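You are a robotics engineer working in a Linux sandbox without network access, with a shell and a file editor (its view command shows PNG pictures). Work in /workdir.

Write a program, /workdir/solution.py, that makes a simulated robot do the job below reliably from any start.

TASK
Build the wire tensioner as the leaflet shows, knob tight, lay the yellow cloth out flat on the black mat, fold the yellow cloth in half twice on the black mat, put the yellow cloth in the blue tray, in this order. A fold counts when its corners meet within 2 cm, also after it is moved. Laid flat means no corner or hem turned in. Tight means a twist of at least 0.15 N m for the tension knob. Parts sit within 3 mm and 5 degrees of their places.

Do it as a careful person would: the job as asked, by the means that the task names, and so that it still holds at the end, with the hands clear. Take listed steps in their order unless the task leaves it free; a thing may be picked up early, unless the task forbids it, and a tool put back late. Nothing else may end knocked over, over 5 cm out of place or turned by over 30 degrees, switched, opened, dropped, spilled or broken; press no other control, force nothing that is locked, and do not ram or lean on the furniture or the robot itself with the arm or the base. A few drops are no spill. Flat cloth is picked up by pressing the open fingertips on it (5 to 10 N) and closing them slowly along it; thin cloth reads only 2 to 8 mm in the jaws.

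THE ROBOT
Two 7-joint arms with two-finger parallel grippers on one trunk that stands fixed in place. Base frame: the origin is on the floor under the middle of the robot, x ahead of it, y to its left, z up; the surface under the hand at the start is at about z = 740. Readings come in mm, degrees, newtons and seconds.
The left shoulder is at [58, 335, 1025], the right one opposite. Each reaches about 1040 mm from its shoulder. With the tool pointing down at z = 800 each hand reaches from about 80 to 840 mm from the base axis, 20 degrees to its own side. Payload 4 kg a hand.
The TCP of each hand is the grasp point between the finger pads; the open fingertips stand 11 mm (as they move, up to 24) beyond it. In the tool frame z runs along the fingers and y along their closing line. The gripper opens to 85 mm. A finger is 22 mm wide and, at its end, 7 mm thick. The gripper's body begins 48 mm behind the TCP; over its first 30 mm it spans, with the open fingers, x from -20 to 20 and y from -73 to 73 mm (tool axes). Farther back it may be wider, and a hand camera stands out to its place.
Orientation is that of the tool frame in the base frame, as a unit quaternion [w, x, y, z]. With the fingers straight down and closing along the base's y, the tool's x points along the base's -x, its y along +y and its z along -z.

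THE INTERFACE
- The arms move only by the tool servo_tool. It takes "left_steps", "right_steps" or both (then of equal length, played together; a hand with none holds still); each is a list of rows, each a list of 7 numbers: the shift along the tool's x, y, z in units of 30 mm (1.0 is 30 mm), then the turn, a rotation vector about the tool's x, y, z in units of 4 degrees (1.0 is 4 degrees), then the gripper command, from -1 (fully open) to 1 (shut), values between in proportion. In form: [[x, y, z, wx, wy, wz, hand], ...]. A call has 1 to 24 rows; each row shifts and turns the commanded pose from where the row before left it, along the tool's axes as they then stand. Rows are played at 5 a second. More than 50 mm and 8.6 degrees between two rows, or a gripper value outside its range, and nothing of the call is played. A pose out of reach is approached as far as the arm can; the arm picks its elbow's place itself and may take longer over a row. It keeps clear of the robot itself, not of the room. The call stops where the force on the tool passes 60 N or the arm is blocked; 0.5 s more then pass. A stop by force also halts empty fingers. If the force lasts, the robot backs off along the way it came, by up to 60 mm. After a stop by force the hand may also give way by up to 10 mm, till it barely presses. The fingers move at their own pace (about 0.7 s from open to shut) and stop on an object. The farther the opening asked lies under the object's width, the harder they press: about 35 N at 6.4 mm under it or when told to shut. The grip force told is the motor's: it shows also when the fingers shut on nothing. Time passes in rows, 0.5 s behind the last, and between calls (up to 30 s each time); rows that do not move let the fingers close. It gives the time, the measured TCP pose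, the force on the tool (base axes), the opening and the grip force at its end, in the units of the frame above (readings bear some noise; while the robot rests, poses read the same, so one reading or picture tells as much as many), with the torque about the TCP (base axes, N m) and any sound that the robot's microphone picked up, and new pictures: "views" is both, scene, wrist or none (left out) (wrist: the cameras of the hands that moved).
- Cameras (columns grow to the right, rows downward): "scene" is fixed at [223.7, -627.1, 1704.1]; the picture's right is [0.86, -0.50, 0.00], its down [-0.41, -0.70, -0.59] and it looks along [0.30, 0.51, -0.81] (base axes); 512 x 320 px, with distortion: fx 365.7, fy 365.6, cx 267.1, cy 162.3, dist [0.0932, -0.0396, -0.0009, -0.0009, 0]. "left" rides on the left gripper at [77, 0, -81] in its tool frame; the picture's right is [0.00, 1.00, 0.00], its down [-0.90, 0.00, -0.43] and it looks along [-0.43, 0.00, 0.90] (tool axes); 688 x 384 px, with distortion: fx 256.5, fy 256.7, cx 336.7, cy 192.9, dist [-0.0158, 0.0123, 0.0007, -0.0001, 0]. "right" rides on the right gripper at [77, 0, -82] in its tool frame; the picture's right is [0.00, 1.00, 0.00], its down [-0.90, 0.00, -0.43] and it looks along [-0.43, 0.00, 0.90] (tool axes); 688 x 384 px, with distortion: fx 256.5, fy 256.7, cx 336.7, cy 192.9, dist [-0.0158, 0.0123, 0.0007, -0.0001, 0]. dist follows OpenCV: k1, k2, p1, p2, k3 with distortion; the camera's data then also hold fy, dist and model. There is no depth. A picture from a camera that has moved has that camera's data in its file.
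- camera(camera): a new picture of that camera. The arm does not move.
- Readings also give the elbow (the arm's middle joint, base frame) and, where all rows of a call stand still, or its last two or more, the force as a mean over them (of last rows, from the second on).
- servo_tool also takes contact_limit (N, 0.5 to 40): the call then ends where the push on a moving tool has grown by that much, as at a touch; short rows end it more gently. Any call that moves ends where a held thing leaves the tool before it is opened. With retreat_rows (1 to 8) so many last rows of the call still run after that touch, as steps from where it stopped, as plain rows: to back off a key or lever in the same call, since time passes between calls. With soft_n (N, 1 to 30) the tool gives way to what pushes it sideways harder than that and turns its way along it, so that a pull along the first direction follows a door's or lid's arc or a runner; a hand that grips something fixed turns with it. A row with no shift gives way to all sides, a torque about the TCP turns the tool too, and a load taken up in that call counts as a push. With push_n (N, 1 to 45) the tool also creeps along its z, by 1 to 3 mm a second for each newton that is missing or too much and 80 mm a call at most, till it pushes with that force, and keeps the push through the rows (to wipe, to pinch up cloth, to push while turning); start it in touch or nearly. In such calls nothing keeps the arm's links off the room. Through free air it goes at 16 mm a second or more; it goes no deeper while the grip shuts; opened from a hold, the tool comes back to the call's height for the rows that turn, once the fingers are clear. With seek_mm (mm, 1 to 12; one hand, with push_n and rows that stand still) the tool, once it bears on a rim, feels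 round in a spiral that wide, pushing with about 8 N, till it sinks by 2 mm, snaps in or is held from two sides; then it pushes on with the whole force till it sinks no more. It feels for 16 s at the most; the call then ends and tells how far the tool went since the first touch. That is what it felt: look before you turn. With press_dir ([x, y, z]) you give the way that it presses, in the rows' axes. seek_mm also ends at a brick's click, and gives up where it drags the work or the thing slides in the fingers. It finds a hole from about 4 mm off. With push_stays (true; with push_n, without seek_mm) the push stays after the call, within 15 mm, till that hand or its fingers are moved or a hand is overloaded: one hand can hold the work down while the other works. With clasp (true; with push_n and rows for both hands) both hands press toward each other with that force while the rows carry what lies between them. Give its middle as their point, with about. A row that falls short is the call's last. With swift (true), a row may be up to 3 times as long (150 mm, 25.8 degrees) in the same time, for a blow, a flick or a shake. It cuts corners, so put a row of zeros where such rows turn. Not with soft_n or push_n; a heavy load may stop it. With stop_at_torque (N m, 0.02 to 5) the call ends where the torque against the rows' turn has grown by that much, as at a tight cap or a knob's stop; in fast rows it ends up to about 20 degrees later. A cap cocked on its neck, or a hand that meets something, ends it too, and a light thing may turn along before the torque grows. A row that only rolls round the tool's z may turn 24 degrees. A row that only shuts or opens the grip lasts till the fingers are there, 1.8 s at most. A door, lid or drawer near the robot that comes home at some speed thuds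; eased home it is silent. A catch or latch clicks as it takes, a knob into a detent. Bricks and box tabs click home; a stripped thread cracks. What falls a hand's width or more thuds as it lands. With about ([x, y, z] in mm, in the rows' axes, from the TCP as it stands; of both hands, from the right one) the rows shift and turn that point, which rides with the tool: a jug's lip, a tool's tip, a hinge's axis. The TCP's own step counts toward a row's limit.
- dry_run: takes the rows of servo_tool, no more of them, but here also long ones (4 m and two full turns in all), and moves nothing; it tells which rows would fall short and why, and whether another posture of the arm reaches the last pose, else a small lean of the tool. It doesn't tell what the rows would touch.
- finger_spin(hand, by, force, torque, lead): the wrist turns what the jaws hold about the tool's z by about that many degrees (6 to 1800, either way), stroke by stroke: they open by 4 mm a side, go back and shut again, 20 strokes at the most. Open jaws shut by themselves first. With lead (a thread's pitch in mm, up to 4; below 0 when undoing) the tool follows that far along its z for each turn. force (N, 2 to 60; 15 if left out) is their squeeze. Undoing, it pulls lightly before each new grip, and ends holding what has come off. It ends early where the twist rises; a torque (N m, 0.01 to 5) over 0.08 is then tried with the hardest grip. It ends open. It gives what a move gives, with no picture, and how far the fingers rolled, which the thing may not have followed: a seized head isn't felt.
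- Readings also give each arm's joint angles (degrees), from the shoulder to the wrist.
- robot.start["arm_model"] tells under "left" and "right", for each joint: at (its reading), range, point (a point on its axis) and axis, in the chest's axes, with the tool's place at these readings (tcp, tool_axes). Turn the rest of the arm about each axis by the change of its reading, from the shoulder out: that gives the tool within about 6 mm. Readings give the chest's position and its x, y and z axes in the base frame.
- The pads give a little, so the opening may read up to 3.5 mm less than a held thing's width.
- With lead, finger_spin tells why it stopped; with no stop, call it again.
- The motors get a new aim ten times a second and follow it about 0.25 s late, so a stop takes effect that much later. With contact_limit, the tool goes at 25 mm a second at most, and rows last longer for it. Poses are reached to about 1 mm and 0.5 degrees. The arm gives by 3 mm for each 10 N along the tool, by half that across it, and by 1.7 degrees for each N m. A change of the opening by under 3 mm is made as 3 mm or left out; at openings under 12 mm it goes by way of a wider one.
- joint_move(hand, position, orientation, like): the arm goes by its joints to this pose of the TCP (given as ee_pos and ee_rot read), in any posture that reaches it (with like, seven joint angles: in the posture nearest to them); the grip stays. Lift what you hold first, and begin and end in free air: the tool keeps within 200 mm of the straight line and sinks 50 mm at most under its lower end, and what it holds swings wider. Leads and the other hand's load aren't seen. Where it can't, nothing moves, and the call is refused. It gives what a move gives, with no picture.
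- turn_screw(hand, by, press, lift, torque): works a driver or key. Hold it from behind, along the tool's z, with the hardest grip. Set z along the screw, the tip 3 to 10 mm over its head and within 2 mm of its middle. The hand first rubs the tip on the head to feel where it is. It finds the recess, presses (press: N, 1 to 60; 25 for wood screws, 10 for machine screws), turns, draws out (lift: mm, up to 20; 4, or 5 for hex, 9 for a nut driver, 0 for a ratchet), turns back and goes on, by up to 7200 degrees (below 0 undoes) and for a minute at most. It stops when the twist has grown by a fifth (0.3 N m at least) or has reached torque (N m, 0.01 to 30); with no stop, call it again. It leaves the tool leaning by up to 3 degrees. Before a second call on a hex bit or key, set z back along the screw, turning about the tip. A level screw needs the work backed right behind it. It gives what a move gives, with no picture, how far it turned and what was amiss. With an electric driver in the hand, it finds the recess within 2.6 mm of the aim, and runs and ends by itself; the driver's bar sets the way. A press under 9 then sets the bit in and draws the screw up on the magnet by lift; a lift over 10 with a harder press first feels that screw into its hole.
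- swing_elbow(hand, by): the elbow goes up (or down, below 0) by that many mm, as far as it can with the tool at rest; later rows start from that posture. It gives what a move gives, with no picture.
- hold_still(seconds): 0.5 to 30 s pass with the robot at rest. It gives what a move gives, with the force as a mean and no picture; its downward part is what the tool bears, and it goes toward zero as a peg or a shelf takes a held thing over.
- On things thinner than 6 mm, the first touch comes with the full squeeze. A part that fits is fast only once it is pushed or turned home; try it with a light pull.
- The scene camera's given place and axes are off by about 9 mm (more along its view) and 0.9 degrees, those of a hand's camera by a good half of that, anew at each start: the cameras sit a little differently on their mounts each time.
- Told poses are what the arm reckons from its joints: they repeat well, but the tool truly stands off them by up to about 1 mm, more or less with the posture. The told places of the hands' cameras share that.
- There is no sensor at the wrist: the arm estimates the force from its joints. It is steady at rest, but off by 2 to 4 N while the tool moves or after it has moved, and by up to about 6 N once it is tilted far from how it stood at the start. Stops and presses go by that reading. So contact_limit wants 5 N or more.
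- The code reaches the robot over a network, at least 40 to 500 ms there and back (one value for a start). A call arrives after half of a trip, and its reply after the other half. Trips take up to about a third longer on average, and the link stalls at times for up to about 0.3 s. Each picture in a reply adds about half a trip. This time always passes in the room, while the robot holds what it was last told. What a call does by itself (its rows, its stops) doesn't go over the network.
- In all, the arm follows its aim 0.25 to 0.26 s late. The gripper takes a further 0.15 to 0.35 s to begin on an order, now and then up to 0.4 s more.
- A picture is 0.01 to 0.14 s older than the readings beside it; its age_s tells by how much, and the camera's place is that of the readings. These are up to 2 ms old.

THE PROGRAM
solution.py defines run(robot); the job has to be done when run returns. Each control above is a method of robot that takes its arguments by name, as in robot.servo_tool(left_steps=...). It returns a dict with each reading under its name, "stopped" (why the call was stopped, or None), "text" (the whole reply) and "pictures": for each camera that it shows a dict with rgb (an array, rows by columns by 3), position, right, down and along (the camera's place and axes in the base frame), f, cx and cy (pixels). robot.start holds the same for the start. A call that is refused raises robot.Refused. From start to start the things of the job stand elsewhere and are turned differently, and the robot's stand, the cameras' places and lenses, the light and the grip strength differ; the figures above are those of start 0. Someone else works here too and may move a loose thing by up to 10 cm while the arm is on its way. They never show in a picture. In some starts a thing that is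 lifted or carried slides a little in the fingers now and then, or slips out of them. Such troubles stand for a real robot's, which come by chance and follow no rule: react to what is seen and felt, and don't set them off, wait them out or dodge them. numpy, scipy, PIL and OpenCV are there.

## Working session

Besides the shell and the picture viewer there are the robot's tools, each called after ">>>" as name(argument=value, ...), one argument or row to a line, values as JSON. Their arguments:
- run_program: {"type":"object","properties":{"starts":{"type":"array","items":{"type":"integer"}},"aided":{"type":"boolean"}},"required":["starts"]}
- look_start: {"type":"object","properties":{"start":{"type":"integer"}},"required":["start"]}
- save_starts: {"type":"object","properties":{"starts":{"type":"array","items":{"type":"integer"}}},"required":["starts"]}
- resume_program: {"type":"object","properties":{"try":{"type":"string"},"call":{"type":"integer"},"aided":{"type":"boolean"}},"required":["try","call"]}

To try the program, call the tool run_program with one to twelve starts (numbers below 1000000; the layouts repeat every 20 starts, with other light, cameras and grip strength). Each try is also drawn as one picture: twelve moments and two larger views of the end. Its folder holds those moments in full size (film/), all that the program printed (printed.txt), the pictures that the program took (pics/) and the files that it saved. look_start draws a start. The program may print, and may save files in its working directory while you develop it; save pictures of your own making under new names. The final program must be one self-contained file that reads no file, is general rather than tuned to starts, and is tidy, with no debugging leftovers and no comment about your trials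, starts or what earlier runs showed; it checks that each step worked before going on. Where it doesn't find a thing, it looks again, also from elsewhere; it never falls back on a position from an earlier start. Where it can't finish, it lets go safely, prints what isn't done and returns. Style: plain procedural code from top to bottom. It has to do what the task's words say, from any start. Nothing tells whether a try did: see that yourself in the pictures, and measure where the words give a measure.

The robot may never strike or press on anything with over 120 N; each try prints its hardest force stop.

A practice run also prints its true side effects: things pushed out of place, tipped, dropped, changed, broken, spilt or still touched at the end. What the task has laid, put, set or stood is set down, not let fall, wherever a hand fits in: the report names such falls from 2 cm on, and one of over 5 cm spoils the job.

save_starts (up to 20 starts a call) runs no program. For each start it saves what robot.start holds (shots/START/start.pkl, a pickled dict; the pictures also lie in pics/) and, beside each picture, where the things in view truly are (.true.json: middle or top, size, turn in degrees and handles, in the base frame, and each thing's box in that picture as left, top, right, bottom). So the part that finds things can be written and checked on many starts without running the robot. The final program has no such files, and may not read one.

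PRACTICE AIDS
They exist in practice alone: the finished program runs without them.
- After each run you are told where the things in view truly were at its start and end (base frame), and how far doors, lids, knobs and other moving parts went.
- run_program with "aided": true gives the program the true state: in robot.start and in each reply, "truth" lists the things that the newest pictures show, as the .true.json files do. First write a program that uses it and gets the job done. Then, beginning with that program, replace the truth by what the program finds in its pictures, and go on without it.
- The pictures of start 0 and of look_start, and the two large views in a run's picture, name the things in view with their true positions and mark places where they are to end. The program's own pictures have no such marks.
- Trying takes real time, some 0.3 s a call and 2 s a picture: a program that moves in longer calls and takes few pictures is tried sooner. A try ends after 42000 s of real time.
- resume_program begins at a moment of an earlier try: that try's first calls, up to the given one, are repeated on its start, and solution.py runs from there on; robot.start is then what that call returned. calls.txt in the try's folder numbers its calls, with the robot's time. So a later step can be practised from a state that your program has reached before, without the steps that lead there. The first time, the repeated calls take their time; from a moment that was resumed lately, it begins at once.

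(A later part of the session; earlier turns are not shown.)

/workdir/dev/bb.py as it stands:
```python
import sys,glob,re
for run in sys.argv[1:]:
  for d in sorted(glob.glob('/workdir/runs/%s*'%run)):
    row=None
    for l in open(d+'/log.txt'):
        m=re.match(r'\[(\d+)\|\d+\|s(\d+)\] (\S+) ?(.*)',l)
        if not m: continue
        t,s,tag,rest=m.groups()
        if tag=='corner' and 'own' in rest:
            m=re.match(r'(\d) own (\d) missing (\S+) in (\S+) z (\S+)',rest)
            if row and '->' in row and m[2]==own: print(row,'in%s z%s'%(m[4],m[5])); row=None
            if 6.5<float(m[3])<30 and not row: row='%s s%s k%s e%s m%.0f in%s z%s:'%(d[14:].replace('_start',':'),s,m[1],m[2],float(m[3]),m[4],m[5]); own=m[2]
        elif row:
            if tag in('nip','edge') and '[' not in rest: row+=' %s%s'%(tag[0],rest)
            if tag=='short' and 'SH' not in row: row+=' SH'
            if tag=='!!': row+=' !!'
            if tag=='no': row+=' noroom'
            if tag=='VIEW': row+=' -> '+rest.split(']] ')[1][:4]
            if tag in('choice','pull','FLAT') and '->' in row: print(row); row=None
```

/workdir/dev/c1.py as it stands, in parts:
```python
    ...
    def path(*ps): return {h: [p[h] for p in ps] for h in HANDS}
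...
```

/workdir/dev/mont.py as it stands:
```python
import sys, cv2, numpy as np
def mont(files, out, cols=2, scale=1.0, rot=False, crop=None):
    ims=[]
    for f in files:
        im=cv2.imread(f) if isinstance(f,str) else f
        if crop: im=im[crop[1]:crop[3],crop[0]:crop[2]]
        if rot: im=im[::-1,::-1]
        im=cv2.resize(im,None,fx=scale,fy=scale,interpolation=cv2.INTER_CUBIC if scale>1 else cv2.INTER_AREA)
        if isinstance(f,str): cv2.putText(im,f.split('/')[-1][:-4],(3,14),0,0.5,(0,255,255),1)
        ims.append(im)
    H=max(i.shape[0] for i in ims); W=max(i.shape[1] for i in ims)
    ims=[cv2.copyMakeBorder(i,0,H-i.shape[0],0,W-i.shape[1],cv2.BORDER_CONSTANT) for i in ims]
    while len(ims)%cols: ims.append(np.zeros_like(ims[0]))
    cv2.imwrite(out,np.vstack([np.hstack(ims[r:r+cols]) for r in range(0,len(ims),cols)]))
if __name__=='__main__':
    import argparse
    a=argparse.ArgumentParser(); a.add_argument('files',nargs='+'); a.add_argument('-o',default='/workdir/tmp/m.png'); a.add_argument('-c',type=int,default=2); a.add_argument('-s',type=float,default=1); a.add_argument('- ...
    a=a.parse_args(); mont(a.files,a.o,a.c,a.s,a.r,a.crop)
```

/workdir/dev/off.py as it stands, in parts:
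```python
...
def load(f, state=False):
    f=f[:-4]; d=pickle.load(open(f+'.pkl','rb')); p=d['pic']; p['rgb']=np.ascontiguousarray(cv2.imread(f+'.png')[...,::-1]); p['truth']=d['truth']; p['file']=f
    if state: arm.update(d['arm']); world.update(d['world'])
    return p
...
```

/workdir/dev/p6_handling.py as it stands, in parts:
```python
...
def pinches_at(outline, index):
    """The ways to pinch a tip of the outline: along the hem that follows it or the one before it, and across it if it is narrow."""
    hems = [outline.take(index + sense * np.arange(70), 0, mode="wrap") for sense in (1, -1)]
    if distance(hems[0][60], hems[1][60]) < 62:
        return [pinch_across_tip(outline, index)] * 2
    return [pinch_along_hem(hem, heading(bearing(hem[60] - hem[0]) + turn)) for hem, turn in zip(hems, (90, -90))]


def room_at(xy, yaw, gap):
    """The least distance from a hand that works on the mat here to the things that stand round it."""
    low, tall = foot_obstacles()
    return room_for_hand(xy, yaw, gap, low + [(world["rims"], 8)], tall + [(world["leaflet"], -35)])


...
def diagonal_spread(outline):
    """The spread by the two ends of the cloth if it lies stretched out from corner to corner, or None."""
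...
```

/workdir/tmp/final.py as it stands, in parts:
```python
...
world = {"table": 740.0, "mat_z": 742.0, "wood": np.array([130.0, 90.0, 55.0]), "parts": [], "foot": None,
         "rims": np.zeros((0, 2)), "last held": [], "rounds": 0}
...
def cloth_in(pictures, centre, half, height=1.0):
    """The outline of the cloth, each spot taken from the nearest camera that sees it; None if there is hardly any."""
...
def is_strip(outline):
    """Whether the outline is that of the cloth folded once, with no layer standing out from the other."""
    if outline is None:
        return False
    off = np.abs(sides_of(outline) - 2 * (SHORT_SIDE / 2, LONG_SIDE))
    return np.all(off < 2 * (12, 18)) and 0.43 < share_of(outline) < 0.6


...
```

```bash
cd /workdir/dev; cat p7_fold.py
```

```text
# ---------------------------------------------------------------- folding the cloth

STRIP_TURN, SHEAR = 10.0, -6.5
FACE_LEAN = 44.0
LAND = (36.5, 38.0)
MEET = 19.0


def slide_off(hands, way):
    """Open the tilted jaws, the lower fingers staying where they are, and draw them back from the cloth."""
    steps = {}
    for hand in hands:
        upward = float(np.sign(axes_of(arm[hand]["pose"])[:2, 1] @ -way))
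        rows = [(upward * 4, 0, 10), (upward * 4, 0, 18), (upward * 4, 0, 26)] + [(0, 0, 26)] * 2 + [(0, -8, 26)] * 8
        steps[hand + "_steps"] = [[0.0, y / 30, z / 30, 0.0, 0.0, 0.0, grip_for(gap)] for y, z, gap in rows]
        arm[hand]["grip"] = grip_for(26)
    note(bot.servo_tool(**steps))


def corners_to_fold(outline):
    """The flat cloth's corners, named as they will lie once its long sides run from right to left."""
    return np.roll(corners_of(outline), int(full_sides(outline)[0] == LONG_SIDE), 0)


def shear_of(corners):
    """How far the far hem lies to the left of the near one."""
    return (corners[1:3].mean(0) - corners[[0, 3]].mean(0)) @ unit(corners[2:].sum(0) - corners[:2].sum(0))


def square_up(outline):
    """Stretch the flat cloth along a diagonal till it has the slight shear with which its layers will meet. Returns its outline.

    Some of the stretch springs back at once, and some when the cloth is lifted."""
    aim = SHEAR - 0.4 * max(shear_of(corners_to_fold(outline)), 0)
    for spring in (3, 8, 11):
        corners = corners_to_fold(outline)
        excess = shear_of(corners) - aim
        log("shear", round(shear_of(corners), 1), round(spring, 1), round(tshear(), 1), *flatness())
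        if -4 < excess < 3:
            break
        ends = sorted(corners[[3, 1]] if excess > 0 else corners[[2, 0]], key=lambda end: -end[1])
        outward = unit(ends[0] - ends[1])
        press_and_draw({hand: end - 20 * SIDE[hand] * outward for hand, end in zip(HANDS, ends)},
                       {hand: min(0.65 * abs(excess) + spring, 22) * SIDE[hand] * outward for hand in HANDS}, 12)
        outline = look_at_mat()
        tlog("VIEW")
        if outline is None:
            break
    else: log("shear", round(shear_of(corners_to_fold(outline)), 1), 0, round(tshear(), 1), *flatness())
    return outline


def first_fold(outline):
    """Pinch up the middles of the short hems and trail the doubled cloth down, its crease toward the robot."""
    corners = corners_to_fold(outline)
    middles = {"left": corners[2:].mean(0), "right": corners[:2].mean(0)}
    across = unit(middles["left"] - middles["right"])
    along = heading(bearing(across) - 90)
    pinches = {hand: dict(pinch_from(middle - 10 * SIDE[hand] * across - PINCH_GAP / 2 * along, along, 0.5),
                          yaw=90 * SIDE[hand] + bearing(along)) for hand, middle in middles.items()}
    if not pinch_up(pinches):
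        return False
    _, half, _, yaws = held_pair()
    way, hanging, (mat_x, mat_y) = heading(180 + STRIP_TURN), SHORT_SIDE / 2 - 17, world["mat"]["middle"]
    right_end = min(max(mat_y - 190, world["foot"]["middle"][1] + 120), mat_y + 185 - LONG_SIDE)
    end = np.array([max(440, mat_x - 140), right_end + LONG_SIDE / 2])
    stations = [pair_poses(end - back * way, half + 4, STRIP_TURN, height, yaws, height < 50, lean_toward(way, -tilt))
                for back, height, tilt in ((hanging + 30, hanging - 12, 12), (65, 45, 25), (30, 16, 25), (0, 5, 25))]
    if not lift_pair(end - (hanging + 100) * way, STRIP_TURN, hanging + 18, 4):
        return False
    tsee("hang")
    if not carry(stations, 22):
        return False
    slide_off(HANDS, way)
    return True


def free_corner(near, outward):
    """Look from outside at the left end of the doubled cloth. Returns its far corner, or None."""
    arm["left"]["grip"] = -1.0
    travel("left", viewing_pose(near + 110 * outward, world["table"] + 270, bearing(outward), 45), over_stud(), step=48, within=15)
    outline = cloth_in([shoot("left")], near, 150)
    return None if outline is None else outline[np.argmax(outline @ heading(bearing(outward) - 45))]


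def slide_to_corner(corner, top, far):
    """Put the left hand's open jaws over the hem that rises from a corner to its top, slide down it and shut them near the corner.

    Returns whether they hold both layers."""
    inward, yaw = heading(bearing(far) - 90), bearing(far) + 180
    foot = with_z(corner, world["mat_z"] + 3)
    hem, fingers = unit(top - foot), unit([*inward, -1 / np.tan(np.radians(FACE_LEAN))])
    closing = unit(np.cross(hem, fingers))
    axes = np.column_stack([np.cross(closing, fingers), closing, fingers])

    def on_hem(gap, depth=28):
        return pose_from(foot + 53 / hem[2] * hem - 12 * closing + (depth - tip_reach(gap)) * fingers, axes, yaw)

    def at_corner(gap):
        return finger_pose(corner - 22 * far + 24 * inward, 8, gap, yaw, lean_toward(inward, FACE_LEAN), -inward)

    arm["left"]["grip"] = grip_for(70)
    if not (go("left", on_hem(70, -65), on_hem(70, -30)) and go("left", on_hem(70), step=8)):
        log("under missed", on_hem(70), arm["left"]["pose"], arm["left"]["joints"])
        return False
    tlayers("under", "left")
    work_jaws("left", on_hem, [70, 60, 50, 40, 30, 30])
    if not go("left", at_corner(30), step=6):
        log("slide missed", at_corner(30), arm["left"]["pose"], arm["left"]["joints"])
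        return False
    tlayers("slid", "left")
    work_jaws("left", at_corner, [30, 20, 10, 0, 0, 0])
    tlayers("shut", "left")
    return 1.55 < arm["left"]["gap"] < 12


def take_corner(free, creased):
    """Raise the crease's left end with the right hand, so that the left hand can take the free corner by its faces.

    Returns whether it holds both layers there. If not, both hands have let go."""
    far = unit(free - creased)
    inward, yaw = heading(bearing(far) - 90), bearing(far) - 90
    spot, shift = creased + 12 * inward + 22 * far, 23 * far + 22 * inward
    raised = tip_pose("right", spot + shift, 105, yaw, lean=lean_toward(far, 22) + lean_toward(inward, -20))
    park("left")
    held = take_folded_edge("right", spot, far, yaw, 44, 2)
    if held and carry([{"right": raised}], 12) and arm["right"]["gap"] > 1.3:
        corner = free_corner(free - 30 * far - 20 * inward, -inward)
        tlayers("raised", None)
        if corner is not None and distance(corner, free) < 80:
            if slide_to_corner(corner, with_z(creased + shift + 22 * far, world["mat_z"] + 105), far):
                return True
            slide_off(["left"], -inward)
            park("left")
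    if held:
        go("right", tip_pose("right", spot - 11 * far, 12, yaw), step=12)
    set_jaws({"right": 44})
    return False


def corner_below(near, far, way):
    """The lower layers' far corner, as the left camera sees it past the fingers that hold the upper ones."""
    yellow, _, places = yellow_in(shoot("left"), near, 50, world["mat_z"] + 2)
    points = places[largest(opened(yellow, 1) & ((places - fingertips("left")) @ way > 15) & (within_rectangle(places, world["mat"]) > -8))]
    log("below", near, len(points) and points[np.argmax(points @ (far + way))])
    return points[np.argmax(points @ (far + way))] if len(points) > 100 else near


def second_fold(outline):
    """Turn the left half of the doubled cloth over onto the right half, corner on corner. Returns whether it got there."""
    corners = corners_of(outline)
    world["bottom corner"] = corners[1]
    if not take_corner(corners[2], corners[3]):
        return False
    corner, far, span = corners[1], unit(corners[1] - corners[0]), distance(*corners[1:3]) - 40
    way, yaw = heading(bearing(far) - 90), bearing(far) + 180

    def over(back, height, lean):
        return tip_pose("left", corner - LAND[0] * far - (LAND[1] + back) * way, height, yaw, lean=lean_toward(way, lean))

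    def both_over(back, height, lean, apart):
        return {"left": over(back, height, lean),
                "right": tip_pose("right", corner - (LAND[0] + apart) * far - (LAND[1] + back - 5) * way, height + 5 + 0.5 * lean,
                                  yaw - 270, lean=lean_toward(way, -20) + lean_toward(far, 9 + 0.3 * lean))}

    arc = ((0.85, 65, 25, 85), (0.68, 88, 15, 85), (0.42, 100, 5, 88), (0.22, 65, 0, 94), (0.08, 28, 0, 104))
    if not carry([both_over(share * span, *rest_of_it) for share, *rest_of_it in arc], 15, ["left"]):
        return False
    corner = corner_below(corner, far, way)
    carry([both_over(0.08 * span, *arc[-1][1:])], 8, ["left"])
    tlayers("both", "right")
    set_jaws({"right": 35})
    go("right", at_height("right", arm["right"]["pose"][2] + 60))
    park("right")
    corner = corner_below(corner, far, way)
    tlayers("over", None)
    landed = over(0, 9, -12)
    if not carry([{"left": over(5, 20, -8)}, {"left": landed}], 10):
        return False
    place, lean = fingertips("left"), landed[4:]
    world["bottom corner"] = corner_below(corner, far, way) - 3.5 * far - 4 * way
    tlayers("lean", None)
    work_jaws("left", lambda gap: finger_pose(place, 0.2 * gap, gap, yaw, lean, -way), [0, 10, 20, 30, 30])
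    tlayers("opened", "left")
    go("left", *(finger_pose(place + on * way, height, 30, yaw, lean, -way) for on, height in ((20, 27), (25, 70))), step=10)
    return True


def is_strip(outline):
    """Whether the outline is that of the cloth folded once, with no layer standing out from the other."""
    if outline is None:
        return False
    log("folded?", sides_of(outline) - (150, 340, 150, 340), round(area_of(outline) / 51000, 3))
    off = np.abs(sides_of(outline) - 2 * (SHORT_SIDE / 2, LONG_SIDE))
    return np.all(off < 2 * (12, 18)) and 0.43 < share_of(outline) < 0.6


def is_packet(outline, least):
    """Whether the outline is that of the cloth folded twice, and covers at least this share of the open cloth."""
    if outline is None:
        return False
    sides = cv2.minAreaRect(np.float32(outline))[1]
    log("packet?", np.round(sides), round(share_of(outline), 3))
    return 135 < min(sides) and max(sides) < 205 and least < share_of(outline) < 0.3


def corner_views(hand, corner, outward):
    """Three close pictures of a corner: one from straight above, and one aslant from outside each of its hems."""
    middle, side = middle_yaw(hand, corner), heading(bearing(outward) + 90)
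    yaw, tall, pictures = middle + wrap(bearing(-outward) - middle), foot_obstacles()[1] + [(world["leaflet"], -35)], []
    arm[hand]["grip"] = 1.0
    for offset in (12 * outward, 95 * outward + 85 * side, 95 * outward - 85 * side):
        spots = [corner + share * offset - CAMERA_OFFSET * outward for share in (1, 0.85, 0.7, 0.5, 0.3, 0)]
        spot = next((xy for xy in spots if room_for_hand(xy, yaw, 0, [], tall) > 12), spots[-1])
        travel(hand, pose_at(spot, world["table"] + 68, yaw), over_stud(), step=48)
        pictures.append(shoot(hand))
    return pictures


def hem_starts(picture, middle):
    """For the pixels round a middle, how clearly a hem runs from each both down to the left and down to the right."""
    shade = np.log(cv2.getRectSubPix(np.float32(picture["rgb"] @ [1, 0.5, 0]), (161, 161), tuple(middle)) + 15)
    dv, du, dvv, duv, duu = (ndimage.gaussian_filter(shade, 0.9, order) for order in ((1, 0), (0, 1), (2, 0), (1, 1), (0, 2)))
    du, dv = (slope - ndimage.median_filter(slope, 15) for slope in (du, dv))
    grain, clearest = np.median(np.abs(duu + dvv)[90:130, 60:100]) + 1e-4, {-1: 0, 1: 0}
    for side in clearest:
        for slant in range(22, 73, 5):
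            v, u = heading(side * slant)
            across = np.hypot(v * du - u * dv, 1.5 * (v * v * duu - 2 * u * v * duv + u * u * dvv))
            line = np.tanh(np.maximum(across - 2 * np.abs(u * du + v * dv) - grain, 0) / (3 * grain))
            ray = cv2.line(np.zeros((51, 51)), *(np.int32(16 * (25 + reach * np.array([u, v]))) for reach in (2, 24)), 1, shift=4)
            clearest[side] = np.maximum(clearest[side], cv2.filter2D(np.float32(line), -1, ray / ray.sum()))
    return np.minimum(*clearest.values())


def tips_seen(hand, corner, outward):
    """Look closely at a corner of the folded cloth. Returns the outermost tips there and, last, the top layer's."""
    centre = with_z(corner - 10 * outward, world["mat_z"])
    points, yellow, clear, rows = centre + np.moveaxis(np.mgrid[-45:45, -45:45, 0:45], 0, -1), True, 0, 0
    for picture in corner_views(hand, corner, outward):
        middle, pixels = project(picture, centre + (0, 0, 10)).round(), project(picture, points)
        red, _, blue = np.moveaxis(sample(blur(np.float32(picture["rgb"]), 0.6), pixels), -1, 0)
        yellow = yellow & (red - blue > 0.3 * (red + blue) + 6)
        clear = clear + sample(hem_starts(picture, middle), pixels - middle + 80) / 3
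        rows = rows + (pixels - middle)[..., 1] / 3
    ranks = [np.where(largest(yellow), points @ [*heading(bearing(outward) + turn), -0.25], -np.inf) for turn in (-30, 0, 30)]
    ranks.append(np.where(ndimage.binary_dilation(yellow, iterations=2) & (clear > 0.65), clear + 0.02 * rows, clear - 9))
    return points.reshape(-1, 3)[[np.argmax(rank) for rank in ranks]]


def spread_of(points):
    return np.linalg.norm(points[:, None] - points, axis=-1).max()


def pat(hand, corner, outward):
    """Brush the shut fingers outward just over a corner's raised tips and press them down."""
    press = fit_hand(hand, {"at": corner - 24 * outward, "line": bearing(outward), "gap": 0}, 0, corner - 90 * outward)
    if press and hover({hand: dict(press, at=corner - 90 * outward)}, 60):
        poses = [tip_pose(hand, corner - back * outward, height, press["yaw"]) for back, height in ((85, 28), (55, 19), (26, 16), (24, 2))]
        go(hand, *poses[:-1], step=8)
        lower(hand, poses[-1], 4, 6)
    else: log("no pat", press)


def settled_tips(hand, outline, which):
    """The tips at one of the folded cloth's corners, after a pat if they stand up, and the directions in which its hems run out."""
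    corners = corners_of(outline)
    outward = outward_at(corners, which)
    park(HANDS[hand == "left"])
    tips = tips_seen(hand, corners[which], outward)
    for _ in range(2):
        if spread_of(tips) > MEET - 3 and np.ptp(tips[:, 2]) > 8:
            tlayers("PAT%d" % spread_of(tips), None)
            pat(hand, tips[1, :2], outward)
            tips = tips_seen(hand, tips[1, :2], outward)
    tlayers("TIPS%d" % spread_of(tips), None)
    return tips, np.array([heading(bearing(outward) + turn) for turn in (45, -45)])


def corners_meet(tips, hems):
    """Whether these tips lie close to each other and to the bottom corner, which the upper layers cover."""
    bottom = with_z(((tips[:, :2] @ hems.T).max(0) - world["covered"]) @ hems, tips[:, 2].min())
    log("MET", apart()["max"], "seen", round(spread_of(tips), 1), "with bottom", round(spread_of(np.vstack([tips, bottom])), 1), "covered", world["covered"], "bottom err", tbottom(bottom, hems))
    return spread_of(np.vstack([tips, bottom])) < MEET


# ---------------------------------------------------------------- putting the cloth in the tray

OVERHANG, CREEP = 33.0, 1.5


def find_tray():
    """Look over the table for the blue tray, and then at it from straight above. Returns it and that picture."""
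    arm["left"]["grip"] = -1.0
    for spot in ((-70, 370), (60, 480), (-140, 500), (60, 280), (0, 600)):
        xy = world["mat"]["middle"] + spot
        for _ in range(3):
            travel("left", viewing_pose(xy + (0, 70), world["table"] + 400, 90, 20), over_stud(), step=48, within=15)
            picture = shoot("left")
            tray = box_in(picture, "tray", xy, 360)
            log("tray", tray)
            if tray is None:
                break
            if distance(tray["middle"], xy) < 50:
                note_rim(tray)
                return tray, picture
            xy = tray["middle"]
    raise Trouble("the blue tray was not found")


def look_down_on(xy):
    """A picture from the left camera, from straight above a place near the table's edge."""
    arm["left"]["grip"] = -1.0
    travel("left", viewing_pose(xy, world["table"] + 280, 60, 15), over_stud(), step=48, within=15)
    return shoot("left")


def find_edge():
    """The spot on the table's near edge, in front of the mat, at which the left hand has room to lean along that edge."""
    mat = world["mat"]
    ahead, left = heading(mat["yaw"]), heading(mat["yaw"] + 90)
    spot = mat["middle"] - mat["sides"][0] / 2 * ahead + min(15, 50 - mat["middle"][1]) * left
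    picture = look_down_on(spot - 60 * left)
    places = spot - np.arange(6, 120, 0.5)[:, None, None] * ahead - np.arange(0, 120, 2)[:, None] * left
    red, _, blue = np.median(sample(np.float32(picture["rgb"]), project(picture, with_z(places, world["table"]))), axis=1).T
    beyond = red - blue < 0.6 * np.median((red - blue)[:20])
    log("edge", places[np.argmax(beyond), 0], (red - blue)[:80:6].round())
    if beyond[:20].any() or not beyond.any():
        raise Trouble("the table's edge was not found")
    edge = places[np.argmax(beyond), 0]
    world["rims"] = np.vstack([world["rims"], edge + np.arange(-300, 300, 5)[:, None] * left])
    return edge


def slide_to_edge(outline, which, edge):
    """Press the fingertips on the folded cloth near one of its corners and slide it till that corner juts out over the table's edge."""
    corners, ahead = corners_of(outline), heading(world["mat"]["yaw"])
    hem = bearing(corners[which] - corners[which - 1])
    axes = np.array([heading(hem), heading(hem - 90)])
    corner = (outline[np.linalg.norm(outline - corners[which], axis=1) < 25] @ axes.T).max(0) @ axes
    turn = wrap(world["mat"]["yaw"] - 95 - hem)
    overhang = OVERHANG + 0.6 * world["covered"][1]
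    spot, goal = corner + 81 * heading(hem + 130), edge - overhang * ahead + 81 * heading(hem + turn + 130)
    press = fit_hand("left", {"at": spot, "line": hem, "gap": 50}, turn, goal + 70 * ahead)
    if press and hover({"left": press}, 40):
        lower("left", tip_pose("left", spot, -4, press["yaw"], level=True), 5, 7)
        first = arm["left"]["pose"]
        last = pose_at(goal, first[2], first[3] + turn)
        follow({"left": [first] * 3 + [pose_at(0.2 * spot + 0.8 * goal, *last[2:4]), last]}, 18, push_n=6)
        DBG["far"] += turn; DBG["holder"] = "left"; tlayers("slid", "left")
    else: log("no slide", press)


def take_overhang(corner, edge):
    """Dip the lower finger beside the table's edge, bring it up under the corner that juts out and shut the jaws on its faces."""
    ahead, left, yaw = heading(world["mat"]["yaw"]), heading(world["mat"]["yaw"] + 90), world["mat"]["yaw"] + 180
    hem = edge - 17.5 * ahead + ((corner - edge) @ left) * left

    def under(depth, height, gap=70):
        return finger_pose(hem + depth * left, height, gap, yaw, lean_toward(left, FACE_LEAN), -left)

    arm["left"]["grip"] = grip_for(70)
    if not travel("left", under(-18, 25), over_stud(), step=48):
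        log("no dip", arm["left"]["pose"], arm["left"]["joints"])
        return False
    if lower("left", under(-18, -36), 5, 14) and miss("left", under(-18, -36)) > 12:
        log("dip stopped", arm["left"]["pose"], arm["left"]["force"])
        return False
    tlayers("down", "left")
    go("left", under(24, -36), step=6)
    tlayers("under", "left")
    go("left", under(33, 6), step=5)
    tlayers("up", "left")
    work_jaws("left", lambda gap: under(33, 6, gap), [70, 60, 50, 40, 30, 20, 10, 0, 0, 0])
    tlayers("shut", "left")
    return arm["left"]["gap"] > 2


def left_behind(edge):
    """Whether the right camera, looking in under the lifted corners, sees a layer still lying at the table's edge."""
    arm["right"]["grip"] = -1.0
    travel("right", viewing_pose(edge + (240, -230), world["table"] + 270, -48, -12), over_stud(), step=48, within=15)
    yellow = yellow_in(shoot("right"), edge + (22, 32), 14, world["mat_z"])[0]
    tlayers("behind%.2f" % yellow.mean(), None)
    park("right")
    return yellow.mean() > 0.4


def lay_in_tray(tray, edge):
    """Let the folded cloth hang from its four corners and trail it down across the tray's floor. Returns whether it got there."""
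    start, here, diagonal = fingertips("left"), arm["left"]["pose"], heading(world["mat"]["yaw"] + 40)
    places = [(start + on * diagonal, height) for on, height in ((24, 70), (65, 150), (110, 235))] + [(tray["middle"] + (50, -310), 235)]
    lifting = [{"left": tip_pose("left", xy, height, here[3], lean=here[4:])} for xy, height in places]
    if not carry(lifting[:1], 18) or left_behind(edge) or not carry(lifting[1:], 18):
        return False
    seen = box_in(shoot("left"), "tray", tray["middle"], 300)
    log("tray again", seen); tlayers("hang", None)
    if seen and distance(seen["middle"] + (0, 7), tray["middle"]) > 16:
        tray = dict(seen, middle=seen["middle"] + (0, 7))
    way, yaw, inward = heading(tray["yaw"] - 126), tray["yaw"] + 195, heading(tray["yaw"] + 105)
    end = tray["middle"] + 67 * heading(tray["yaw"] - 140)
    laying = [tip_pose("left", end - back * way, height, yaw, lean=lean_toward(inward, lean))
              for back, height, lean in ((160, 235, 55), (140, 172, 52), (70, 88, 46), (20, 30, 40), (0, 4, 37))]
    if not carry([{"left": pose} for pose in laying], 20):
        return False
    tlayers("laid", "left")
    work_jaws("left", lambda gap: finger_pose(end, 0, gap, yaw, laying[-1][4:], -inward), [0, 8, 16, 24, 24])
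    tlayers("opened", "left")
    go("left", arm["left"]["pose"] + [*(58 * heading(tray["yaw"] - 138)), 3, 0, 0, 0], step=6)
    tlayers("off", "left")
    return True


def put_in_tray(outline):
    """Take the folded cloth by its free corners at the table's edge and lay it in the tray. Returns whether it got there."""
    park("right")
    tray, edge = find_tray()[0], find_edge()
    slide_to_edge(outline, 1, edge)
    for _ in range(3):
        outline = cloth_in([look_down_on(edge)], edge, 260)
        tlayers("over", None)
        if outline is None or distance(corners_of(outline)[0], edge) > 120:
            break
        corner = corners_of(outline)[0]
        log("corner", corner - edge)
        if ((outline - edge) @ heading(world["mat"]["yaw"])).min() > 0:
            slide_to_edge(outline, 0, edge)
        elif take_overhang(corner, edge):
            return lay_in_tray(tray, edge)
        else:
            slide_off(["left"], heading(world["mat"]["yaw"] - 90))
    return False
```

```bash
cd /workdir/dev; cat > t3.py <<'E'
exec(open('/workdir/dev/off.py').read())
import re
def log(*a): pass
tot=0; bad=0
for d in sorted(glob.glob('/workdir/runs/110_start*')):
    F=sorted(glob.glob(d+'/s*_l_look_at_mat.png'))
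    for f in F:
        n=int(os.path.basename(f)[1:4]); g=f'{d}/s{n+1:03d}_r_look_at_mat.png'
        p=load(f,True); t=p['truth'].get('yellow cloth')
        if not t or t[0]['lies_open']>0.62 or t[0]['lies_open']<0.3: continue
        o=cloth_in([p,load(g,True)],world['mat']['middle'],330)
        if o is None: continue
        apart=np.linalg.norm(o[::3,None]-o[None,::3],axis=-1); ends=3*np.array(np.unravel_index(apart.argmax(),apart.shape))
        c=np.array(t[0]['own_corners'])[:,:2]
        near=[(int(np.linalg.norm(c-o[e],axis=1).argmin()),int(np.linalg.norm(c-o[e],axis=1).min())) for e in ends]
        if apart.max()<330 or is_strip(o): continue
        job=diagonal_spread(o)
        print(d[-3:],n,round(apart.max()),near,'diag' if abs(near[0][0]-near[1][0])==2 else '----',bool(job),o[ends].round().astype(int).tolist(),world['mat']['middle'].round(), '<<<' if apart.max()>365 and not job else '')
E
python3 t3.py > ../tmp/t3.txt; grep -c . ../tmp/t3.txt; grep '<<<' ../tmp/t3.txt; awk '$3<365' ../tmp/t3.txt | cut -c1-50
```

```text
136
119 201 380 [(0, 21), (2, 1)] diag False [[206, 37], [530, 236]] [446.  -0.] <<<
119 318 439 [(2, 1), (0, 7)] diag False [[698, -22], [364, 264]] [446.  -0.] <<<
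123 149 418 [(1, 1), (3, 24)] diag False [[362, -24], [717, 197]] [594.  49.] <<<
123 157 429 [(0, 1), (2, 6)] diag False [[365, -30], [720, 211]] [594.  49.] <<<
123 161 398 [(1, 1), (3, 15)] diag False [[352, 38], [714, 202]] [594.  49.] <<<
123 163 391 [(1, 1), (3, 17)] diag False [[353, 60], [724, 186]] [594.  49.] <<<
123 185 365 [(0, 1), (2, 34)] diag False [[356, 182], [721, 173]] [594.  49.] <<<
123 187 381 [(2, 2), (0, 66)] diag False [[362, 25], [701, 198]] [594.  49.] <<<
112 172 356 [(2, 24), (0, 0)] diag False [[365, -2
113 219 356 [(3, 1), (0, 112)] ---- False [[300, 9
113 221 343 [(1, 57), (3, 2)] diag False [[373, 13
113 223 350 [(2, 1), (0, 84)] diag False [[299, 70
113 225 334 [(0, 3), (3, 108)] ---- False [[322, 8
114 70 352 [(2, 17), (0, 0)] diag False [[509, -17
114 177 364 [(0, 3), (3, 94)] ---- False [[475, -7
114 252 344 [(3, 74), (0, 33)] ---- False [[448, 9
114 254 362 [(1, 20), (3, 70)] diag False [[446, -
114 258 355 [(3, 2), (1, 37)] diag False [[677, -1
115 65 343 [(2, 17), (0, 1)] diag False [[451, -19
115 69 346 [(2, 1), (0, 30)] diag False [[542, -18
115 148 344 [(1, 1), (3, 2)] diag False [[549, -18
115 206 364 [(1, 2), (3, 16)] diag False [[526, -1
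115 210 334 [(1, 1), (3, 49)] diag False [[596, -9
115 270 347 [(2, 54), (0, 3)] diag False [[364, -7
115 272 348 [(1, 2), (3, 99)] diag False [[395, -1
115 274 364 [(3, 86), (1, 0)] diag False [[348, -7
117 154 364 [(0, 66), (2, 1)] diag False [[306, -4
117 156 351 [(0, 1), (2, 3)] diag False [[637, -12
117 242 334 [(0, 78), (2, 23)] diag False [[332, -
118 181 354 [(0, 1), (2, 88)] diag False [[367, 71
118 245 344 [(1, 3), (3, 84)] diag False [[418, -7
118 247 338 [(2, 19), (1, 133)] ---- False [[374, 
118 312 362 [(0, 1), (3, 82)] ---- False [[377, 35
119 68 338 [(2, 2), (0, 2)] diag False [[420, -171
119 125 362 [(3, 87), (0, 0)] ---- False [[399, -2
119 127 339 [(3, 1), (1, 89)] diag False [[337, -4
120 246 330 [(3, 5), (1, 1)] diag False [[580, -85
120 250 363 [(3, 33), (1, 22)] diag False [[628, -
120 292 333 [(2, 2), (1, 77)] ---- False [[488, 4]
120 294 337 [(1, 116), (3, 48)] diag False [[401, 
121 78 336 [(2, 60), (0, 0)] diag False [[413, -13
122 65 352 [(2, 75), (0, 0)] diag False [[514, -13
122 168 345 [(0, 1), (2, 136)] diag False [[600, -
122 223 346 [(2, 87), (0, 1)] diag False [[514, -1
123 65 354 [(2, 19), (0, 1)] diag False [[506, -10
123 151 332 [(3, 4), (1, 102)] diag False [[501, -
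123 153 360 [(1, 0), (3, 2)] diag False [[463, -64
123 159 351 [(3, 2), (1, 19)] diag False [[492, -6
123 165 341 [(0, 1), (2, 88)] diag False [[443, 16
123 171 337 [(2, 0), (0, 19)] diag False [[391, -3
```

```bash
cd /workdir/dev; cat > t4.py <<'E'
exec(open('/workdir/dev/off.py').read())
for s,n in ((123,149),(123,161),(119,201),(119,318)):
    d=f'/workdir/runs/110_start{s}'
    P=[load(f'{d}/s{n:03d}_l_look_at_mat.png',True),load(f'{d}/s{n+1:03d}_r_look_at_mat.png',True)]
    o=cloth_in(P,world['mat']['middle'],330)
    apart=np.linalg.norm(o[::3,None]-o[None,::3],axis=-1); ends=3*np.array(np.unravel_index(apart.argmax(),apart.shape))
    print(s,n,world['foot']['middle'])
    for e in ends:
        for p in pinches_at(o,e):
            print('  ',o[e],p['at'],round(p['line']),'room',[round(room_at(p['at'],p['line']+k,48)) for k in (90,-90)],'rim',np.linalg.norm(world['rims']-p['at'],axis=1).min().round(), world['rims'][np.linalg.norm(world['rims']-p['at'],axis=1).argmin()])
E
python3 t4.py
```

```text
123 149 [ 489.79 -413.3 ]
   [361.58 -23.8 ] [397.63 -29.44] -20 room [-4, -4] rim 39.0 [359. -30.]
   [361.58 -23.8 ] [380.71   6.11] 67 room [-8, -8] rim 22.0 [359.   5.]
   [717.09 196.56] [681.7  198.58] 169 room [40, 40] rim 94.0 [640.48 283.37]
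   [717.09 196.56] [701.85 167.17] -115 room [40, 40] rim 126.0 [779.71 266.02]
123 161 [ 489.79 -413.3 ]
   [351.58  38.  ] [385.57  27.01] -27 room [-14, -14] rim 27.0 [359.  25.]
   [351.58  38.  ] [377.52  61.89] 53 room [-14, -14] rim 19.0 [359.  60.]
   [713.96 202.27] [680.95 194.93] -173 room [40, 40] rim 97.0 [640.48 283.37]
   [713.96 202.27] [699.98 168.93] -103 room [40, 40] rim 126.0 [779.71 266.02]
119 201 [ 383.78 -288.44]
   [205.58  37.21] [240.34  46.17] 4 room [-12, -12] rim 29.0 [211.  45.]
   [205.58  37.21] [216.11  71.32] 85 room [-16, -16] rim 5.0 [211.  70.]
   [529.63 236.44] [495.64 249.17] 148 room [-15, -15] rim 18.0 [493.09 266.85]
   [529.63 236.44] [506.12 209.97] -123 room [21, 21] rim 58.0 [497.19 267.12]
119 318 [ 383.78 -288.44]
   [697.95 -21.57] [679.72   8.69] 111 room [40, 40] rim 268.0 [603.49 266.05]
   [697.95 -21.57] [662.5  -15.26] 179 room [40, 40] rim 286.0 [580.05 259.02]
   [363.83 263.58] [393.55 254.96] -111 room [-19, -19] rim 6.0 [394.77 260.44]
   [363.83 263.58] [393.55 254.96] -111 room [-19, -19] rim 6.0 [394.77 260.44]
```

```bash
cd /workdir/dev; python3 ep.py 110 | grep "^12 T\|^19 T\|^21 B\|^13 F 27" | cut -c300-1500; python3 bb.py 110 | cut -c1-250 | tail -60
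```

```text
3:60) 79 R(1:20,2:65) 76 T(0:59) 55 D(0:26,2:59) 52 H(0:80,2:77) 52 D(0:21,2:60) 52 T(3:35) 26 T(0:25) 57 H(2:2,1:57) 74 R(3:30,0:38) 71 R(3:53,0:46) 81 H(0:38,1:39) 80 R(2:59,1:38) 80 H(3:89,0:61) 84 H(0:43,1:38) 93 <e1 in13 z0> <e3 in2 z0> 93 <e1 in13 z0> <e3 in3 z0> P 94 <e1 in13 z0> <e3 in3 z0> P 99 <e1 in14 z0> <e3 in5 z0>  TROUBLE 1363
) 36 D(2:27,0:61) 51 H(3:51,0:57) 91 <e1 in14 z0> 96 <e1 in12 z0> P 100 <e1 in13 z0> P 100 <e1 in14 z0>  TROUBLE 945
1:52,0:32) 72 H(1:41,2:53) 85 P 92 <e2 in19 z0> 87 P 100 R(0:60,3:60) 98 H(1:50,2:58) 94 <e1 in14 z0> 94 <e1 in13 z0> P 99 <e1 in13 z0> 91 <e1 in80 z15> 93 <e1 in74 z15> P 95 <e1 in74 z15> 93 <e1 in62 z21> 95 <e1 in66 z23> P 95 <e1 in58 z22> P 96 <e1 in59 z22> 57 H(3:60,2:56) 88 H(0:54,1:41) 97 <e1 in13 z0>  TROUBLE 1430
7) 68 H(0:22,3:43) 90 <e1 in12 z0> 90 <e1 in11 z0> P 92 <e1 in11 z0> P 100 <e1 in11 z0> 100 R(1:58,2:55) 95 R(0:59,3:45) 97 P 100 R(1:59,2:57) 95 <e3 in14 z0> H(0:58,3:53) 92 <e3 in32 z8> <e2 in19 z0> 92 <e2 in2 z0> P 100 <e3 in29 z3> P 100 <e3 in27 z2> 100 <e3 in4 z0> 100 <e3 in11 z0> 100 <e3 in0 z0> 100 <e3 in4 z0> 100 P 100 P 100 R(1:59,2:57) 97 P 100  FLAT 1283
110:114 s282 k2 e1 m9 in1 z0: -> 0.99 in1 z2
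110:114 s290 k3 e1 m7 in1 z2: SH -> 0.93 in1 z0
110:115 s219 k1 e3 m9 in1 z0: n1.8 -> 0.96 in1 z0
110:115 s228 k1 e3 m8 in1 z0: -> 0.99 in0 z0
110:117 s71 k1 e2 m11 in1 z0: n0.0 -> 0.92 in0 z1
110:117 s80 k1 e2 m11 in0 z1: -> 0.96 in1 z1
110:117 s86 k1 e2 m7 in1 z1: -> 1.0 
110:117 s181 k1 e1 m13 in14 z0: n0.0 -> 0.9  in14 z0
110:117 s190 k1 e1 m13 in14 z0: -> 0.92 in14 z0
110:117 s196 k1 e1 m13 in14 z0: -> 0.98 in12 z0
110:117 s202 k1 e1 m13 in12 z0: e1.9 n1.9 -> 1.0  in0 z0
110:117 s258 k2 e1 m14 in8 z15: n1.5 n0.0 -> 0.99 in-1 z4
110:117 s273 k0 e3 m13 in13 z0: -> 1.0  in13 z0
110:118 s77 k2 e3 m14 in12 z0: n0.0 -> 1.0  in12 z0
110:118 s86 k2 e3 m14 in12 z0: e2.4 n1.5 -> 1.0  in-1 z0
110:119 s137 k3 e1 m12 in26 z6: !! n0.8 SH -> 0.93 in19 z0
110:119 s146 k3 e1 m18 in19 z0: -> 0.93 in26 z4
110:119 s152 k3 e1 m22 in26 z4: -> 0.92 in28 z4
110:119 s158 k3 e1 m14 in28 z4: e2.0 n1.6 -> 0.94
110:119 s173 k3 e1 m12 in25 z6: n0.8 SH -> 0.97 in24 z8
110:119 s182 k3 e1 m26 in24 z8: -> 1.0  in24 z5
110:119 s188 k3 e1 m27 in24 z5: -> 1.0  in19 z0
110:119 s194 k3 e1 m22 in19 z0: e2.7 n3.5 -> 0.55
110:119 s218 k1 e2 m12 in19 z0: n2.7 -> 0.87
110:119 s236 k2 e1 m12 in14 z0: n0.0 -> 0.94 in13 z0
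110:119 s245 k2 e1 m12 in13 z0: -> 0.99 in13 z0
110:119 s251 k2 e1 m12 in13 z0: e1.6 n0.0 -> 0.91 in80 z15
110:119 s262 k2 e1 m17 in80 z15: n2.0 -> 0.93 in74 z15
110:119 s271 k2 e1 m10 in74 z15: -> 0.95 in74 z15
110:119 s277 k2 e1 m11 in74 z15: e2.3 n1.6 -> 0.93 in62 z21
110:119 s288 k2 e1 m10 in62 z21: n2.0 -> 0.95 in66 z23
110:119 s297 k2 e1 m12 in66 z23: -> 0.95 in58 z22
110:119 s303 k2 e1 m10 in58 z22: -> 0.96 in59 z22
110:119 s309 k2 e1 m11 in59 z22: e2.7 n3.1 -> 0.57
110:120 s77 k2 e3 m14 in11 z0: n0.0 -> 0.99 in12 z0
110:120 s86 k2 e3 m14 in12 z0: -> 1.0  in12 z0
110:120 s92 k2 e3 m13 in12 z0: -> 1.0  in9 z0
110:120 s98 k2 e3 m14 in9 z0: e2.4 n1.2 -> 1.0  in-1 z0
110:120 s172 k3 e3 m19 in16 z0: n2.4 -> 1.0  in20 z1
110:120 s181 k3 e3 m26 in20 z1: -> 1.0  in15 z0
110:120 s187 k3 e3 m21 in15 z0: e2.7 n1.5 -> 1.0  in-1 z0
110:120 s303 k1 e1 m14 in23 z16: n1.5 -> 0.92
110:121 s92 k2 e3 m23 in28 z2: n2.2 -> 1.0  in29 z1
110:121 s109 k3 e3 m19 in25 z0: n2.2 -> 0.99
110:121 s122 k3 e3 m13 in40 z2: n2.2 -> 0.96
110:121 s131 k2 e3 m9 in30 z0: -> 0.97 in28 z0
110:121 s138 k1 e3 m15 in28 z0: n2.2 -> 1.0 
110:121 s156 k3 e1 m12 in12 z0: n0.0 -> 0.9  in11 z0
110:121 s165 k3 e1 m13 in11 z0: -> 0.92 in11 z0
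110:121 s171 k3 e1 m13 in11 z0: -> 1.0  in11 z0
110:121 s177 k3 e1 m13 in11 z0: !! e2.2 n1.1 -> 1.0  in-2 z4
110:121 s211 k1 e3 m7 in14 z0: -> 0.92 in32 z8
110:121 s217 k1 e3 m8 in32 z8: n2.2 -> 0.92 in29 z7
110:121 s228 k0 e2 m14 in2 z0: -> 1.0 
110:121 s238 k1 e3 m14 in27 z2: e2.9 n1.4 -> 1.0  in4 z0
110:121 s249 k1 e3 m13 in4 z0: n0.0 -> 1.0  in11 z0
110:121 s258 k1 e3 m14 in11 z0: e2.5 n2.2 -> 1.0  in0 z0
110:121 s269 k1 e3 m15 in0 z0: n2.2 -> 1.0  in4 z0
110:121 s278 k1 e3 m14 in4 z0: e2.2 n1.1 -> 1.0  in-2 z4
110:123 s220 k0 e3 m9 in24 z11: -> 0.95
```

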